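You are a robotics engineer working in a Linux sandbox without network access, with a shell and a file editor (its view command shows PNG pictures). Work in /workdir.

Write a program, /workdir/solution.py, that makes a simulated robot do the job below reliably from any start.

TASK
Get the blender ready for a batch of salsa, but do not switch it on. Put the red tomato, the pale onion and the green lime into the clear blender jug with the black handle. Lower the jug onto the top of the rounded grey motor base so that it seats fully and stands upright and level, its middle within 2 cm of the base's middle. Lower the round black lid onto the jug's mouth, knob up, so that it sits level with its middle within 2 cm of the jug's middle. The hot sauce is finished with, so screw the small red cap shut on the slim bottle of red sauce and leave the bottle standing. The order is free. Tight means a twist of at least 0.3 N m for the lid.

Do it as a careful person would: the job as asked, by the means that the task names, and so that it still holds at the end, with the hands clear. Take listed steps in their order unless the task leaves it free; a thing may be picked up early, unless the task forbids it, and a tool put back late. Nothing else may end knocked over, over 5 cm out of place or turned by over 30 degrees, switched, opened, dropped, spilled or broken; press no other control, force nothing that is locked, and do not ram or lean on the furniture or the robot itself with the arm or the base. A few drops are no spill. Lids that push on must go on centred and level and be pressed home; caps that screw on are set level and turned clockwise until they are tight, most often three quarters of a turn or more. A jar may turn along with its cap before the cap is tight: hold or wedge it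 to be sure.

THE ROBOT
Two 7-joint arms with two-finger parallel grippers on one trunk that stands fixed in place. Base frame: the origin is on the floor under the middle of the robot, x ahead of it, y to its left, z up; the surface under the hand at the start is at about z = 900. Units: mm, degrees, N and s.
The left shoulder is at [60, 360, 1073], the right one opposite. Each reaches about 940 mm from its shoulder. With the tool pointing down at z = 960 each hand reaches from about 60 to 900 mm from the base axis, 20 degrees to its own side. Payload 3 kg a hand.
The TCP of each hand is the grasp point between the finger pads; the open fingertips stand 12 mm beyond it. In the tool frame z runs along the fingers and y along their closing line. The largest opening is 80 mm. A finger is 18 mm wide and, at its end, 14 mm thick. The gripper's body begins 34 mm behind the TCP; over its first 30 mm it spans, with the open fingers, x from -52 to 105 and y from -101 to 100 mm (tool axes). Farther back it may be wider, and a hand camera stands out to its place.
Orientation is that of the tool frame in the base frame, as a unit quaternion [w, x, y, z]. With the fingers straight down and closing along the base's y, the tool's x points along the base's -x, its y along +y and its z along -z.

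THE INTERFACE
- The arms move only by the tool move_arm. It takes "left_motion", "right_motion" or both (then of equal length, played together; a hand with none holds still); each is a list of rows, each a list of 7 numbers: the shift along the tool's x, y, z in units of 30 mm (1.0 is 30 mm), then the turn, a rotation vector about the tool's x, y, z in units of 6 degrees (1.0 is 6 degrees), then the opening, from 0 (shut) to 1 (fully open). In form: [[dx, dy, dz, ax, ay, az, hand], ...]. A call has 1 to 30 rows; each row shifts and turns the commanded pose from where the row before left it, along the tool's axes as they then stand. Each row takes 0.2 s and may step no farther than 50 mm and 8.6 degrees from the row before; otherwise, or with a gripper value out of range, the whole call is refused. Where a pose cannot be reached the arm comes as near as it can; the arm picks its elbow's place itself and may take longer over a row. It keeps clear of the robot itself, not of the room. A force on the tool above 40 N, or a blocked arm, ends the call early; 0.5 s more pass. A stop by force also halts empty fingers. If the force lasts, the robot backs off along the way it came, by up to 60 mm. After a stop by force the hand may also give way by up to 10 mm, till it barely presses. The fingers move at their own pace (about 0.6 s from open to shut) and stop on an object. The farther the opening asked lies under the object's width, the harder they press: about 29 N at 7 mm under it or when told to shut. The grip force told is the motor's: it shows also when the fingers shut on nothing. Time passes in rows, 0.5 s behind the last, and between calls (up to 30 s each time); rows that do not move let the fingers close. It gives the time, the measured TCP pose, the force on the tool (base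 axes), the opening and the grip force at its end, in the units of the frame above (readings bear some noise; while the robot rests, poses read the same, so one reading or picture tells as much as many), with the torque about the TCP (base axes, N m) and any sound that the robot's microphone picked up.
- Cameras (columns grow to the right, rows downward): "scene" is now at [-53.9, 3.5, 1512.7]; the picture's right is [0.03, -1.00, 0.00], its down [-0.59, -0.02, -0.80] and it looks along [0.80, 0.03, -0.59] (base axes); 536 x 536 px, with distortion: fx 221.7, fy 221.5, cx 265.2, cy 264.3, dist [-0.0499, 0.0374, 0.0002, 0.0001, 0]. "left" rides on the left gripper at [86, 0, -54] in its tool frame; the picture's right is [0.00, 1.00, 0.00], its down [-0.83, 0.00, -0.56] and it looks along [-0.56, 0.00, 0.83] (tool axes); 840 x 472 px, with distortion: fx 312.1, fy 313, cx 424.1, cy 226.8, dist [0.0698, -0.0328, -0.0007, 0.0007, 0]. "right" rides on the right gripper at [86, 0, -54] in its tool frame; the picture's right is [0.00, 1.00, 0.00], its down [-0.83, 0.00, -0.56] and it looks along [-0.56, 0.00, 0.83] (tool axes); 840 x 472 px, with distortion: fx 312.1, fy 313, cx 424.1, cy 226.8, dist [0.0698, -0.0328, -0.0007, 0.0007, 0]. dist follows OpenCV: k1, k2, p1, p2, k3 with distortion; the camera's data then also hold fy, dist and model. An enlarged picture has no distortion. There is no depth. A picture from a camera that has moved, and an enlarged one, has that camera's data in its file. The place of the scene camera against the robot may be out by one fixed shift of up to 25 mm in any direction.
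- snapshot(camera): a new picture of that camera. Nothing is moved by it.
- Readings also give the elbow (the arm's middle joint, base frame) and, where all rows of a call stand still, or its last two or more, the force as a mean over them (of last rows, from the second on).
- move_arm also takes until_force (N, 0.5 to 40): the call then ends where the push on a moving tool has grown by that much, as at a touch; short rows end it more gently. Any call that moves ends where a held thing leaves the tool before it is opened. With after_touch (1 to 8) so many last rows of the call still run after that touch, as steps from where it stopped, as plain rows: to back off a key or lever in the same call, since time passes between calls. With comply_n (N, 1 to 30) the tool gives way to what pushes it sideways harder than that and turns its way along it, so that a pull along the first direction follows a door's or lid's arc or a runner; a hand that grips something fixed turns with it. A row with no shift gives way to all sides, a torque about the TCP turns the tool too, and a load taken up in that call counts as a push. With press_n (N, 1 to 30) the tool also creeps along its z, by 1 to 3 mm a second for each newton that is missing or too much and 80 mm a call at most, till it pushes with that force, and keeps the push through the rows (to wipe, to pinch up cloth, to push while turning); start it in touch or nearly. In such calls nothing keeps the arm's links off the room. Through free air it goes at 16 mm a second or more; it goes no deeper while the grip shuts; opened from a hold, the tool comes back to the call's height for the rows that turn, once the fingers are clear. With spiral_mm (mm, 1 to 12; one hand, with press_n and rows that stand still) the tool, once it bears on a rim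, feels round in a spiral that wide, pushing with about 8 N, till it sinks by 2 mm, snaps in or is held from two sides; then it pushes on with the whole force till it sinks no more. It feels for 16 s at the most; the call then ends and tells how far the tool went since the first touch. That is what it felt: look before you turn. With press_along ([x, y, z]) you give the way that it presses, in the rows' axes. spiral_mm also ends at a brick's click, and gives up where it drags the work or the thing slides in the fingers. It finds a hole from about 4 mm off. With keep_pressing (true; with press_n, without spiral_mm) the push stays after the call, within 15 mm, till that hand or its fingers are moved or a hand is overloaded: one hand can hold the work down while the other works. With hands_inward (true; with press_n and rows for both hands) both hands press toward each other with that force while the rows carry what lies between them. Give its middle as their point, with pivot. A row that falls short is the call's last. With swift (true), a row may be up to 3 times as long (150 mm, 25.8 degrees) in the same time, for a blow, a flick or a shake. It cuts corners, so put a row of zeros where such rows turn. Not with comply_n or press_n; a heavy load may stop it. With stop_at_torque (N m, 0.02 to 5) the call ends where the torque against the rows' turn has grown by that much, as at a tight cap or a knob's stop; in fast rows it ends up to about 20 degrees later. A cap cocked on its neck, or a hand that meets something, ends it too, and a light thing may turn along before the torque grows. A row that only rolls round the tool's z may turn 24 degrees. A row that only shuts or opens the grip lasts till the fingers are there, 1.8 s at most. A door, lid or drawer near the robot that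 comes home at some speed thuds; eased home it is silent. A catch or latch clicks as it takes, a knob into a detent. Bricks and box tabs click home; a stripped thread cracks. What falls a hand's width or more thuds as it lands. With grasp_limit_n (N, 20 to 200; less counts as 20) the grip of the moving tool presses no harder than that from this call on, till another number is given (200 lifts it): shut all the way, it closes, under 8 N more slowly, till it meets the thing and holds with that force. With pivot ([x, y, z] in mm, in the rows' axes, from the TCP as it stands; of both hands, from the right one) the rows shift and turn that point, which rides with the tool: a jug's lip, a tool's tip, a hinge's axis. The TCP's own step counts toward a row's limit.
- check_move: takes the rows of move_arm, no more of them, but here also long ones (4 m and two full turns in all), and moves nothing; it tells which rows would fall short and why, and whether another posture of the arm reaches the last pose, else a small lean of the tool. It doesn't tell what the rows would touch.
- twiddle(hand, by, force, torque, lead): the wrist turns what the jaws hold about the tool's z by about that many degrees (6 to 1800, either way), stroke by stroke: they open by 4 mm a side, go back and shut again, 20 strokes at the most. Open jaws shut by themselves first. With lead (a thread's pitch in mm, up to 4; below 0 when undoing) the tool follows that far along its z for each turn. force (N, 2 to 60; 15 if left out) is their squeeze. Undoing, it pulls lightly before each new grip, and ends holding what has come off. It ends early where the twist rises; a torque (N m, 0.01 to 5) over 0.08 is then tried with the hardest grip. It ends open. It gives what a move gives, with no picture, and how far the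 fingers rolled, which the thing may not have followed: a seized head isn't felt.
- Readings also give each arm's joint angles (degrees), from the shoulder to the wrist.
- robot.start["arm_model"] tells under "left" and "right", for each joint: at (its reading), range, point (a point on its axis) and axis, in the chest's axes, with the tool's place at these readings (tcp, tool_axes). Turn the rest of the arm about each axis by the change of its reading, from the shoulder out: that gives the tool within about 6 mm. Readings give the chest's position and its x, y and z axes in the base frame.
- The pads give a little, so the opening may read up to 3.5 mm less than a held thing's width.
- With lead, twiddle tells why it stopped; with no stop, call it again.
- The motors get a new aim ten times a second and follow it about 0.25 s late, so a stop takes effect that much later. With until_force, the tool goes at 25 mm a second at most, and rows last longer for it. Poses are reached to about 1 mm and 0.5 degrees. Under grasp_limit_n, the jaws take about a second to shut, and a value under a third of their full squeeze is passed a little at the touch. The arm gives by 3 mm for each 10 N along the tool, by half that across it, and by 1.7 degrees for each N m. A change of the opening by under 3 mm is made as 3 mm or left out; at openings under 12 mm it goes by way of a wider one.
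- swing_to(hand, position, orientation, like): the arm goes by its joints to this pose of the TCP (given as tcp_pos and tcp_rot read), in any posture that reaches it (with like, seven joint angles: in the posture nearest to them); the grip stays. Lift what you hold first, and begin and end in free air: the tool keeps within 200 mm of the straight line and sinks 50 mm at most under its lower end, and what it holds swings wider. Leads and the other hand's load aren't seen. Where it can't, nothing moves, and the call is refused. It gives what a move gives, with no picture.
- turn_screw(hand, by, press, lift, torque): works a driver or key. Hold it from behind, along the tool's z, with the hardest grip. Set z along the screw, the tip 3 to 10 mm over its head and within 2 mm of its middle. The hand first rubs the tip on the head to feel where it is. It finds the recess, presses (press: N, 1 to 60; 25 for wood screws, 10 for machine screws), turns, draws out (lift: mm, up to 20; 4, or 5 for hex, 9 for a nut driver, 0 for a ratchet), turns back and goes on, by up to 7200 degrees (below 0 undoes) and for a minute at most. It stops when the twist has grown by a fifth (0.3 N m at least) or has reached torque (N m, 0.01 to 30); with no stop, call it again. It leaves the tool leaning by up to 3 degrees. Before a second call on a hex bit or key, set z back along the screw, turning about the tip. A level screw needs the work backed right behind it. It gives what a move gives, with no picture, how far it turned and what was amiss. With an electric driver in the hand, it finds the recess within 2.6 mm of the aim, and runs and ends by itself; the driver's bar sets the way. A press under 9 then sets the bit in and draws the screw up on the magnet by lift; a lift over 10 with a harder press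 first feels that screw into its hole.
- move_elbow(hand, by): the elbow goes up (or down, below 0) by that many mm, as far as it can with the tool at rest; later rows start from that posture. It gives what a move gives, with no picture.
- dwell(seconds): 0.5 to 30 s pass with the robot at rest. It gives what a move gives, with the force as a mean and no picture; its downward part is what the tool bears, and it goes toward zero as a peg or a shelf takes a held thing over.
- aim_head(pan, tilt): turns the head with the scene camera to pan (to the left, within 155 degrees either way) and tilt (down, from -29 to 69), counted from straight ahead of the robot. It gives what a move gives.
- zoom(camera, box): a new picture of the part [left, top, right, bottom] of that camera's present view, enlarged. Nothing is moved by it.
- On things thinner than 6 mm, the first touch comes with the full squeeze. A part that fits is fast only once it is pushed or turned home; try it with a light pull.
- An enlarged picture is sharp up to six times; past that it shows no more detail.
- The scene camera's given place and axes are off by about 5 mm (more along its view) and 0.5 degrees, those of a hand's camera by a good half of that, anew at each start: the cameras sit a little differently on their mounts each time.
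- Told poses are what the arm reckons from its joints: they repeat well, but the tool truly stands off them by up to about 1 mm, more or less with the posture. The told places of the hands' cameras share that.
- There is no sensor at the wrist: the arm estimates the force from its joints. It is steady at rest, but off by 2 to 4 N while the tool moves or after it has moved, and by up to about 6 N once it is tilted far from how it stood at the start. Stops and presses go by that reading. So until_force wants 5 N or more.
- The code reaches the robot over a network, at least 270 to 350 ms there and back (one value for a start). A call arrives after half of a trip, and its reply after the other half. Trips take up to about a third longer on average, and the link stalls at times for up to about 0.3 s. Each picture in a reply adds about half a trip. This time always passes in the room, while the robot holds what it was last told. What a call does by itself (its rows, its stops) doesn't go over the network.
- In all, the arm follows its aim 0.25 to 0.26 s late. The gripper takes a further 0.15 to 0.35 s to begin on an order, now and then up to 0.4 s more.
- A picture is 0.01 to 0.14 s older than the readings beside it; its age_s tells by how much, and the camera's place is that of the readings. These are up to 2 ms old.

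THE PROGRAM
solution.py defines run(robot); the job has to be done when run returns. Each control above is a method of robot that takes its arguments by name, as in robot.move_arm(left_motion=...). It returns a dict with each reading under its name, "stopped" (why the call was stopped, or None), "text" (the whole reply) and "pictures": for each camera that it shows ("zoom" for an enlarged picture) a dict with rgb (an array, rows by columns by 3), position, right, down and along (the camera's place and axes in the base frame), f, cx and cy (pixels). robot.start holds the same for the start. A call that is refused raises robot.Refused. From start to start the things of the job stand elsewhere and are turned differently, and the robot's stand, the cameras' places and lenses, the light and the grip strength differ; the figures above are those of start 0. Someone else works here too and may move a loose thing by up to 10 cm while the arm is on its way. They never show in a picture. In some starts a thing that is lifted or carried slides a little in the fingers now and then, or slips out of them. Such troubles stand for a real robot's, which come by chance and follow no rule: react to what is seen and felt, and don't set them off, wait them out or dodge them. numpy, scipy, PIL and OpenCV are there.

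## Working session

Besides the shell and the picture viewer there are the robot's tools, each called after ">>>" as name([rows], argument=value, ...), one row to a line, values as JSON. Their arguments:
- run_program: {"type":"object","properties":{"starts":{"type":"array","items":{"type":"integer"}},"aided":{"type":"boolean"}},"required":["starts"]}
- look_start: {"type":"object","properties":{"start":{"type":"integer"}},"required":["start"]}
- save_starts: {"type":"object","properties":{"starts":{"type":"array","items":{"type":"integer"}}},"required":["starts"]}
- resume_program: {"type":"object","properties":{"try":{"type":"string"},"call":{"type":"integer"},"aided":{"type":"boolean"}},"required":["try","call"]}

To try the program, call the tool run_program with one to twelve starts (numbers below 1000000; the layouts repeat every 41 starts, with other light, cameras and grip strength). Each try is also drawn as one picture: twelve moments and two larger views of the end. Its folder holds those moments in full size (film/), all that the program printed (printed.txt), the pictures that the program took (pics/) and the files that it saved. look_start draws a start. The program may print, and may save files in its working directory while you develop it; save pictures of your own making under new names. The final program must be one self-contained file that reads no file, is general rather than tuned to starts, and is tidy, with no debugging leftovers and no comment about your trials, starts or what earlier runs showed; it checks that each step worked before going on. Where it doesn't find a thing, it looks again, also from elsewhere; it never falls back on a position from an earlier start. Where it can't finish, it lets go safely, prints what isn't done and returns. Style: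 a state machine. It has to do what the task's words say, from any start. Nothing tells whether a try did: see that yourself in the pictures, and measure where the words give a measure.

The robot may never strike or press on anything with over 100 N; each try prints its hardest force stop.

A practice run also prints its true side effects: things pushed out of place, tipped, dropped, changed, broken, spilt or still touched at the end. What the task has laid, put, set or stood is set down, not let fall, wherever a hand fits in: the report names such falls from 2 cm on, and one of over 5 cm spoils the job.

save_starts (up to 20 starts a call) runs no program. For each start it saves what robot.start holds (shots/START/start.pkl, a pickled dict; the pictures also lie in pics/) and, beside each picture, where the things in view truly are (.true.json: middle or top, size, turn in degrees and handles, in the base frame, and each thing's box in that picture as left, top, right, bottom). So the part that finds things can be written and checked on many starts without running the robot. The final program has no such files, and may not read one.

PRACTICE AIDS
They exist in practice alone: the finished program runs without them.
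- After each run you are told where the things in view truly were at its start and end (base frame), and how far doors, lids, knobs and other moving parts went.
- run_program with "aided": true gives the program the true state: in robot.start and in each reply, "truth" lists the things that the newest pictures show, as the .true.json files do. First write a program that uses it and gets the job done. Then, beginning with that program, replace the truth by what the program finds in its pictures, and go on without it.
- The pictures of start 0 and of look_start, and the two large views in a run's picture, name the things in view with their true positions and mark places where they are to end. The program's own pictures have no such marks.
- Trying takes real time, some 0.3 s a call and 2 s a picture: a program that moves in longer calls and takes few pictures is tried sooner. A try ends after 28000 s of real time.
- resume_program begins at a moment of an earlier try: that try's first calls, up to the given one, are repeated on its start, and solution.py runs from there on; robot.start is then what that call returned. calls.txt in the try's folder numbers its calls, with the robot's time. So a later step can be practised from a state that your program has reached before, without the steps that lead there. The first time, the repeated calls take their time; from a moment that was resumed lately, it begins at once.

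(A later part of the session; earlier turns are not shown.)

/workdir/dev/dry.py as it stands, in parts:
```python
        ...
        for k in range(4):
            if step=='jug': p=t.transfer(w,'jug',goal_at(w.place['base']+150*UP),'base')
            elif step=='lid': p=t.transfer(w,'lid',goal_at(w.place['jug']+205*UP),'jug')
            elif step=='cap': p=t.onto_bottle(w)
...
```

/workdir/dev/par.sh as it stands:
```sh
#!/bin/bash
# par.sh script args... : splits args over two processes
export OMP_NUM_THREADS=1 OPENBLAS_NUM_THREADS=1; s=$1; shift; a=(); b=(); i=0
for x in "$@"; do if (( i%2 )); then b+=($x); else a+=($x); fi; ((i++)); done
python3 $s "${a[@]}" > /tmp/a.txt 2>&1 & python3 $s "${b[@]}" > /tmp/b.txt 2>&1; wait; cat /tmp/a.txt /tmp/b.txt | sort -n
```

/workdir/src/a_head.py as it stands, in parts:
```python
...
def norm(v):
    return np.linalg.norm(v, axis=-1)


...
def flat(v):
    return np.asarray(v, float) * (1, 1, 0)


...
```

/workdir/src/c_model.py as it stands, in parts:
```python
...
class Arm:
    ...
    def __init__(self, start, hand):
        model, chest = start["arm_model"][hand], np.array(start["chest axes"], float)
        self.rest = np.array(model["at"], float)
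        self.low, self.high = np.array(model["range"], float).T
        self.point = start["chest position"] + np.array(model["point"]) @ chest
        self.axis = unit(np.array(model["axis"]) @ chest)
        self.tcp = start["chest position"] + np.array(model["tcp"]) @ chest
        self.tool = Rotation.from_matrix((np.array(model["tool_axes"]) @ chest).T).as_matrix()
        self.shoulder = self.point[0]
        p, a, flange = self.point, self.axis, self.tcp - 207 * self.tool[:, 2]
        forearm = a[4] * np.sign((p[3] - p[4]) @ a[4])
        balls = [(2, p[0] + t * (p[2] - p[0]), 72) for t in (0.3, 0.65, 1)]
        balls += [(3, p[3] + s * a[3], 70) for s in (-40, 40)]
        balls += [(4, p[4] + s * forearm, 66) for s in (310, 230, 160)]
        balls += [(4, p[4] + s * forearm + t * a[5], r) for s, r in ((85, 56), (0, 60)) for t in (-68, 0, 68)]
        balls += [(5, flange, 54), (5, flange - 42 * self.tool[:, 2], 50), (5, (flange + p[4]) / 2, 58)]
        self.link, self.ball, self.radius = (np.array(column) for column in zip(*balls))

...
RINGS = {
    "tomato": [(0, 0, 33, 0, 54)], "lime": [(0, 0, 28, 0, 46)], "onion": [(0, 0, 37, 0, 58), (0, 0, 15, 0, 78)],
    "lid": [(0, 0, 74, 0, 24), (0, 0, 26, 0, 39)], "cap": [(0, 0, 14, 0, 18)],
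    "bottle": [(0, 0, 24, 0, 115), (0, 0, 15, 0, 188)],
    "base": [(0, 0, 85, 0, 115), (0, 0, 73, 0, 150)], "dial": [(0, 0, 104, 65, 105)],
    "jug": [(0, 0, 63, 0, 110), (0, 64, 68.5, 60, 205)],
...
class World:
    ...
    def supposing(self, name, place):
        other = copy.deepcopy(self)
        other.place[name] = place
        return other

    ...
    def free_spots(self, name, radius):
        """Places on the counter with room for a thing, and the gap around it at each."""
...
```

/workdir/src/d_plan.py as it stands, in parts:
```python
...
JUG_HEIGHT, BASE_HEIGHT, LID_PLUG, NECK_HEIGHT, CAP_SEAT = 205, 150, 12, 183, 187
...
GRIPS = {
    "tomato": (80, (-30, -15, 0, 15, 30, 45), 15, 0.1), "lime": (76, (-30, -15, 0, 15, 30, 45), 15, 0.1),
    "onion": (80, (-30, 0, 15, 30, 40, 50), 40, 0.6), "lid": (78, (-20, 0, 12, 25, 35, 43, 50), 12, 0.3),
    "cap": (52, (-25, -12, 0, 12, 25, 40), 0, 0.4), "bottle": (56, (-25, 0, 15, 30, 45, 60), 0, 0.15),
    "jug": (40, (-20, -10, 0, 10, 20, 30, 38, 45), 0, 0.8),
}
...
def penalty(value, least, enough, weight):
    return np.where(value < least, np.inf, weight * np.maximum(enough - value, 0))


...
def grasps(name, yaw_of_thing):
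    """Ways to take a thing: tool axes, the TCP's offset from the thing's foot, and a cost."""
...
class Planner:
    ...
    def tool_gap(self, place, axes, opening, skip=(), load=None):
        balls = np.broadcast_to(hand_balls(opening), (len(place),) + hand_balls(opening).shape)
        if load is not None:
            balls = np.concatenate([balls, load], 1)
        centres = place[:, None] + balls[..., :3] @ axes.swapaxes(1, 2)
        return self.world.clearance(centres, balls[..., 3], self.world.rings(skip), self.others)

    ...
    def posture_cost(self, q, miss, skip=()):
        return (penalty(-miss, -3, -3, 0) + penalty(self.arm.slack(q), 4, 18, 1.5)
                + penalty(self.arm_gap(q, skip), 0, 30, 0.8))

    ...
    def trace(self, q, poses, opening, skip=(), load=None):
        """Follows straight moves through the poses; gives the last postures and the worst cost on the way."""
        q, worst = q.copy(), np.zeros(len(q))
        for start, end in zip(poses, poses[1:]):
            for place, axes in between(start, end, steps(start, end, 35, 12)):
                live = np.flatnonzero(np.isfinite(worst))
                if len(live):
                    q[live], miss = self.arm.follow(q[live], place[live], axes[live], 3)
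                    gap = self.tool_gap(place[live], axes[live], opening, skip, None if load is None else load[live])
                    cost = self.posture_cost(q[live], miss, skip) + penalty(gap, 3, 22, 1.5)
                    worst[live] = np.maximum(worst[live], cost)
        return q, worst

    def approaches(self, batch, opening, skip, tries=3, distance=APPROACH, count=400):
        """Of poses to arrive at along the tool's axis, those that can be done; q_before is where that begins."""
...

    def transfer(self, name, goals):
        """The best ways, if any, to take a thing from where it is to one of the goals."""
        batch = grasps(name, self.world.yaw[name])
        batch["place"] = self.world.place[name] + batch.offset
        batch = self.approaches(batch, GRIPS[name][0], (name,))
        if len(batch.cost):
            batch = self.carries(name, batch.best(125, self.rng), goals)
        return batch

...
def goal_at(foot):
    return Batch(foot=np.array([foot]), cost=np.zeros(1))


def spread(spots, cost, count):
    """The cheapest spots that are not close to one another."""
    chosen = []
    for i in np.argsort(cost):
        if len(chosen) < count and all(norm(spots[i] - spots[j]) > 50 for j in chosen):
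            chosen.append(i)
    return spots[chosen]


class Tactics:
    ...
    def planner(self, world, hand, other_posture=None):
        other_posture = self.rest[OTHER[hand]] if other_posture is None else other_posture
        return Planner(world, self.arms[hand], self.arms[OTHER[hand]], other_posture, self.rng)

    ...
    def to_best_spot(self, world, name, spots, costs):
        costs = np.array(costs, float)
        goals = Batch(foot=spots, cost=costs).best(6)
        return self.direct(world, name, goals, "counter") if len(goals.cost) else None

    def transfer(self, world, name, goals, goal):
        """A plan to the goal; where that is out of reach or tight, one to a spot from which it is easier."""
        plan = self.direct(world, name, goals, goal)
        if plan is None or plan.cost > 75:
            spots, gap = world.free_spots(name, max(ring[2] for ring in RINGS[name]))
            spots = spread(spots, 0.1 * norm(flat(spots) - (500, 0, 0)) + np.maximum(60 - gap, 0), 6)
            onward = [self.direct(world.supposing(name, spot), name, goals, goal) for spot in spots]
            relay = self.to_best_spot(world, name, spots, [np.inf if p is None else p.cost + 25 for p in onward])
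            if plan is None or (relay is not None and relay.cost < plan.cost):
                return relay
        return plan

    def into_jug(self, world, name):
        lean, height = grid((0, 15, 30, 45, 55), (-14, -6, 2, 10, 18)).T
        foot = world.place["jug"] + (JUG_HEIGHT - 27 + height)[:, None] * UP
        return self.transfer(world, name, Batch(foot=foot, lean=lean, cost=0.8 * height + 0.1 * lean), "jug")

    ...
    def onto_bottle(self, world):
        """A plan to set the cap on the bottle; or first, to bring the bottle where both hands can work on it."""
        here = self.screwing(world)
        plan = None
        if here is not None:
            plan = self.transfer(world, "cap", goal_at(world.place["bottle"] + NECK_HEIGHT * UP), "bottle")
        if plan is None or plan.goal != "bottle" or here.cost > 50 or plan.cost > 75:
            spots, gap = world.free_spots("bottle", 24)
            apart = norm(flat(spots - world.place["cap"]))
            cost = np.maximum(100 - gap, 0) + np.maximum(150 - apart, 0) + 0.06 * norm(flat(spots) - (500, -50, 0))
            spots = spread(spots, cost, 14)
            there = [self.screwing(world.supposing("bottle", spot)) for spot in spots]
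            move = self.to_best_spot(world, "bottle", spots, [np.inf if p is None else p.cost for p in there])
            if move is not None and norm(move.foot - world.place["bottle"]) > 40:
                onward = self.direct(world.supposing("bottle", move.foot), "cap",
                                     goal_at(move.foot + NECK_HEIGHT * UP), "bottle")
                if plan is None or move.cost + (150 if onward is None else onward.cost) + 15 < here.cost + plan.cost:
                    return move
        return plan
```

View /workdir/v/a.png

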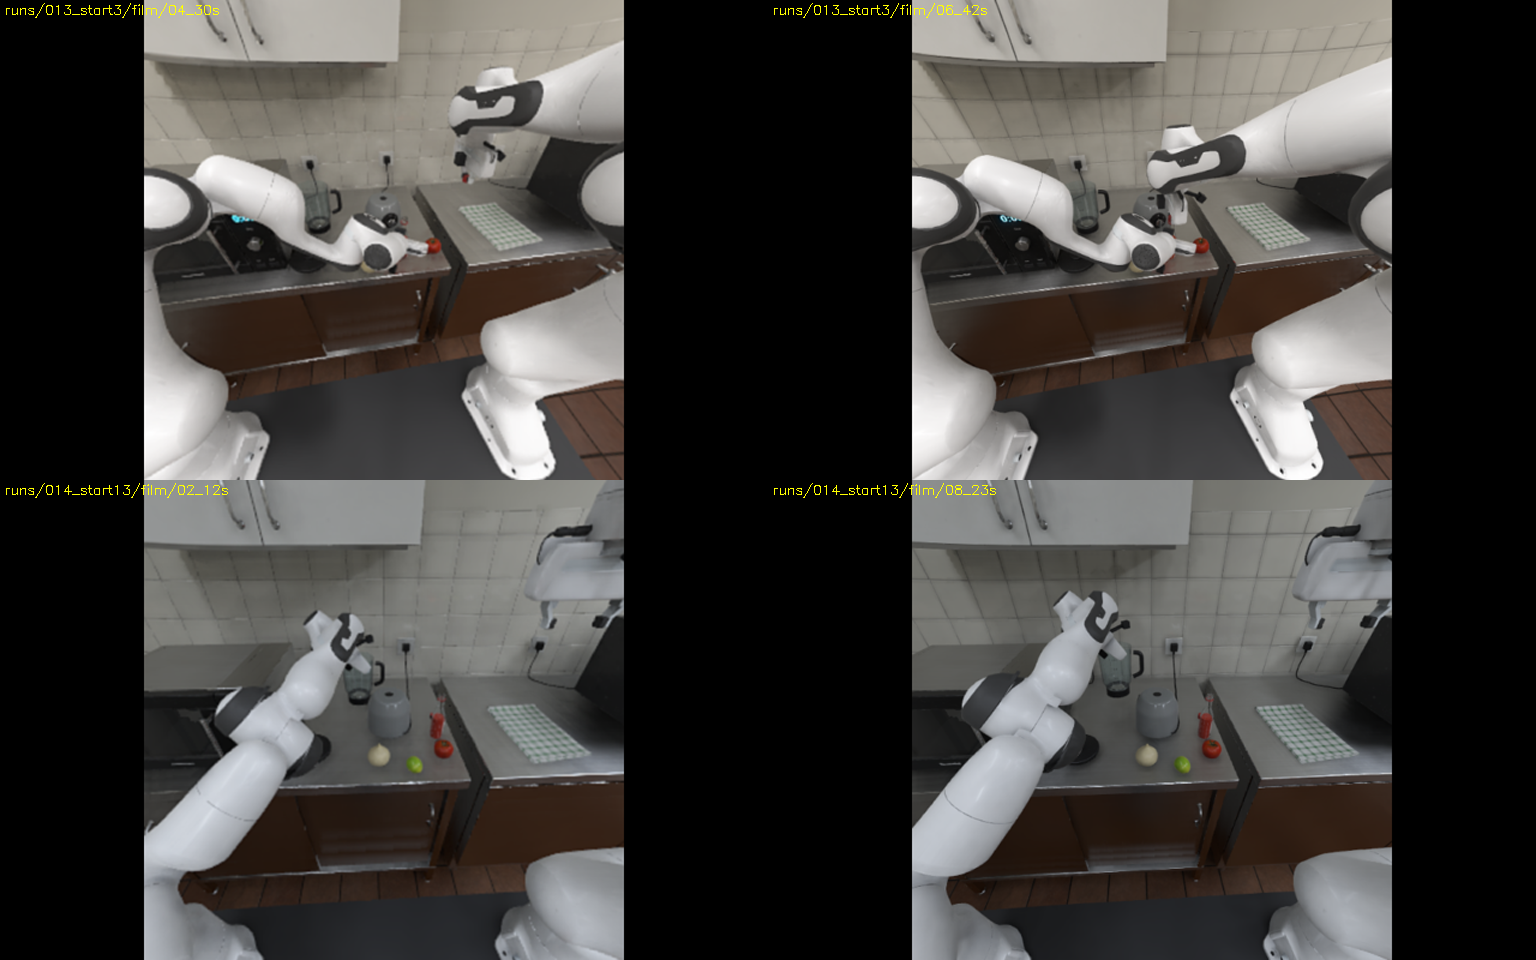

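```bash
cd /workdir; sleep 200; cat /tmp/c.txt; python3 - <<'E'
s=open('src/c_model.py').read()
s=s.replace("p[4] + s * forearm + t * a[5], r) for s, r in ((85, 56), (0, 60)) for t in (-68, 0, 68)]","p[4] + s * forearm + t * inner, r) for s, r in ((85, 56), (0, 60)) for t in (0, 68)]")
s=s.replace("        forearm = a[4] * np.sign((p[3] - p[4]) @ a[4])\n","        forearm, inner = a[4] * np.sign((p[3] - p[4]) @ a[4]), -a[5] * np.sign(p[0, 1])\n")
open('src/c_model.py','w').write(s)
s=open('src/d_plan.py').read()
s=s.replace('''        q, worst = q.copy(), np.zeros(len(q))
''','''        q, worst = q.copy(), np.zeros(len(q))
        least = np.minimum(self.tool_gap(*poses[0], opening, skip, load) - 0.5, 3)
''')
s=s.replace("self.posture_cost(q[live], miss, skip) + penalty(gap, 3, 22, 1.5)","self.posture_cost(q[live], miss, skip) + penalty(gap, least[live], 22, 1.5)")
s=s.replace('''    def transfer(self, name, goals):
        """The best ways, if any, to take a thing from where it is to one of the goals."""
        batch = grasps(name, self.world.yaw[name])
        batch["place"] = self.world.place[name] + batch.offset
        batch = self.approaches(batch, GRIPS[name][0], (name,))
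''','''    def fetches(self, name):
        batch = grasps(name, self.world.yaw[name])
        batch["place"] = self.world.place[name] + batch.offset
        return self.approaches(batch, GRIPS[name][0], (name,))

    def transfer(self, name, goals):
        """The best ways, if any, to take a thing from where it is to one of the goals."""
        batch = self.fetches(name)
''')
s=s.replace('''    def into_jug(''','''    def fetch_cost(self, world, name):
        return min(np.min(self.planner(world, hand).fetches(name).cost, initial=np.inf) for hand in HANDS)

    def onto_base(self, world):
        """A plan to put the jug on the base; or first, to move a thing that the jug would shut in there."""
        top = world.place["base"] + BASE_HEIGHT * UP
        later = world.supposing("jug", top)
        for name in ("lid", "bottle") + FRUITS:
            if name in world.place and self.fetch_cost(later, name) > max(60, self.fetch_cost(world, name) + 25):
                spots, gap = world.free_spots(name, radius_of(name))
                spots = spread(spots, np.maximum(40 - gap, 0) - 0.1 * norm(flat(spots - top)), 6)
                costs = [self.fetch_cost(later.supposing(name, spot), name) for spot in spots]
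                plan = self.to_best_spot(world, name, spots, np.where(np.array(costs) < 45, costs, np.inf))
                if plan is not None:
                    return plan
        return self.transfer(world, "jug", goal_at(top), "base")

    def onto_jug(self, world):
        return self.transfer(world, "lid", goal_at(world.place["jug"] + JUG_HEIGHT * UP), "jug")

    def into_jug(''')
s=s.replace("world.free_spots(name, max(ring[2] for ring in RINGS[name]))","world.free_spots(name, radius_of(name))")
s=s.replace('''def spread(''','''def radius_of(name):
    return max(ring[2] for ring in RINGS[name])


def spread(''')
s=s.replace('world.free_spots("bottle", 24)','world.free_spots("bottle", radius_of("bottle"))')
open('src/d_plan.py','w').write(s)
s=open('dev/dry.py').read()
s=s.replace("p=t.transfer(w,'jug',goal_at(w.place['base']+150*UP),'base')","p=t.onto_base(w)").replace("p=t.transfer(w,'lid',goal_at(w.place['jug']+205*UP),'jug')","p=t.onto_jug(w)")
open('dev/dry.py','w').write(s)
E
dev/par.sh dev/dry.py 2 18 32 16
```

```text
25 rest 60 60 jug:l32/-20[21] oni:r31/30[21] lim:r58/-15[11] tom:r32/15[11] lid:r17/12[21] bot>:r28/-25[11] cap:r30/-12[21] hold:r28[12] 40s
26 rest 60 60 jug:l50/30[11] oni:r52/40[22] lim:l47/-30[11] tom:r37/15[11] lid:r29/43[22] cap:r27/-12[11] hold:l23[21] 27s
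27 rest 60 60 jug:r30/-20[11] oni:r34/30[21] lim:r48/-30[11] tom:r34/0[11] lid:r34/25[21] bot>:r24/15[11] cap:r41/-25[11] hold:r29[21] 36s
28 rest 60 60 jug:l35/20[21] oni:r27/40[21] lim:r40/-15[21] tom:r33/15[11] lid:r14/12[21] bot>:r69/60[11] cap:r47/-25[12] hold:r27[21] 33s
29 rest 60 60 jug:l12/0[11] oni:r30/40[21] lim:l33/-15[21] tom:r31/0[11] lid:r22/12[21] bot>:r33/0[12] cap:r40/-25[11] SCREW-NONE 37s
30 rest 60 60 jug:l26/10[12] oni:l36/40[21] lim:r42/45[11] tom:r33/15[11] lid:r23/25[22] bot>:r23/15[11] cap:r26/0[11] hold:r9[12] 48s
 2 rest 60 60 jug:l27/20[11] oni:l35/40[21] lim:r35/0[11] tom:r36/0[11] lid:l68/25[21] cap:r30/-25[11] hold:l7[21] 45s
16 rest 60 60 jug:r53/38[12] oni:r48/15[21] lim:r47/-30[21] tom:l72/-15[12] lid:r24/25[12] cap:r76/-25[11] hold:r17[12] 88s
18 rest 60 60 jug>:l76/0[22] jug:r47/45[12] oni:r60/30[12] lim:r126/30[12] tom:r60/30[12] lid:r105/50[12] cap:r46/-25[11] hold:l8[21] 151s
32 rest 60 60 jug>:l99/0[X1] jug:l55/30[12] oni:l40/40[12] lim:l63/15[12] tom:l63/30[12] lid:l40/43[22] cap:l27/-12[11] hold:r6[11] 79s
```

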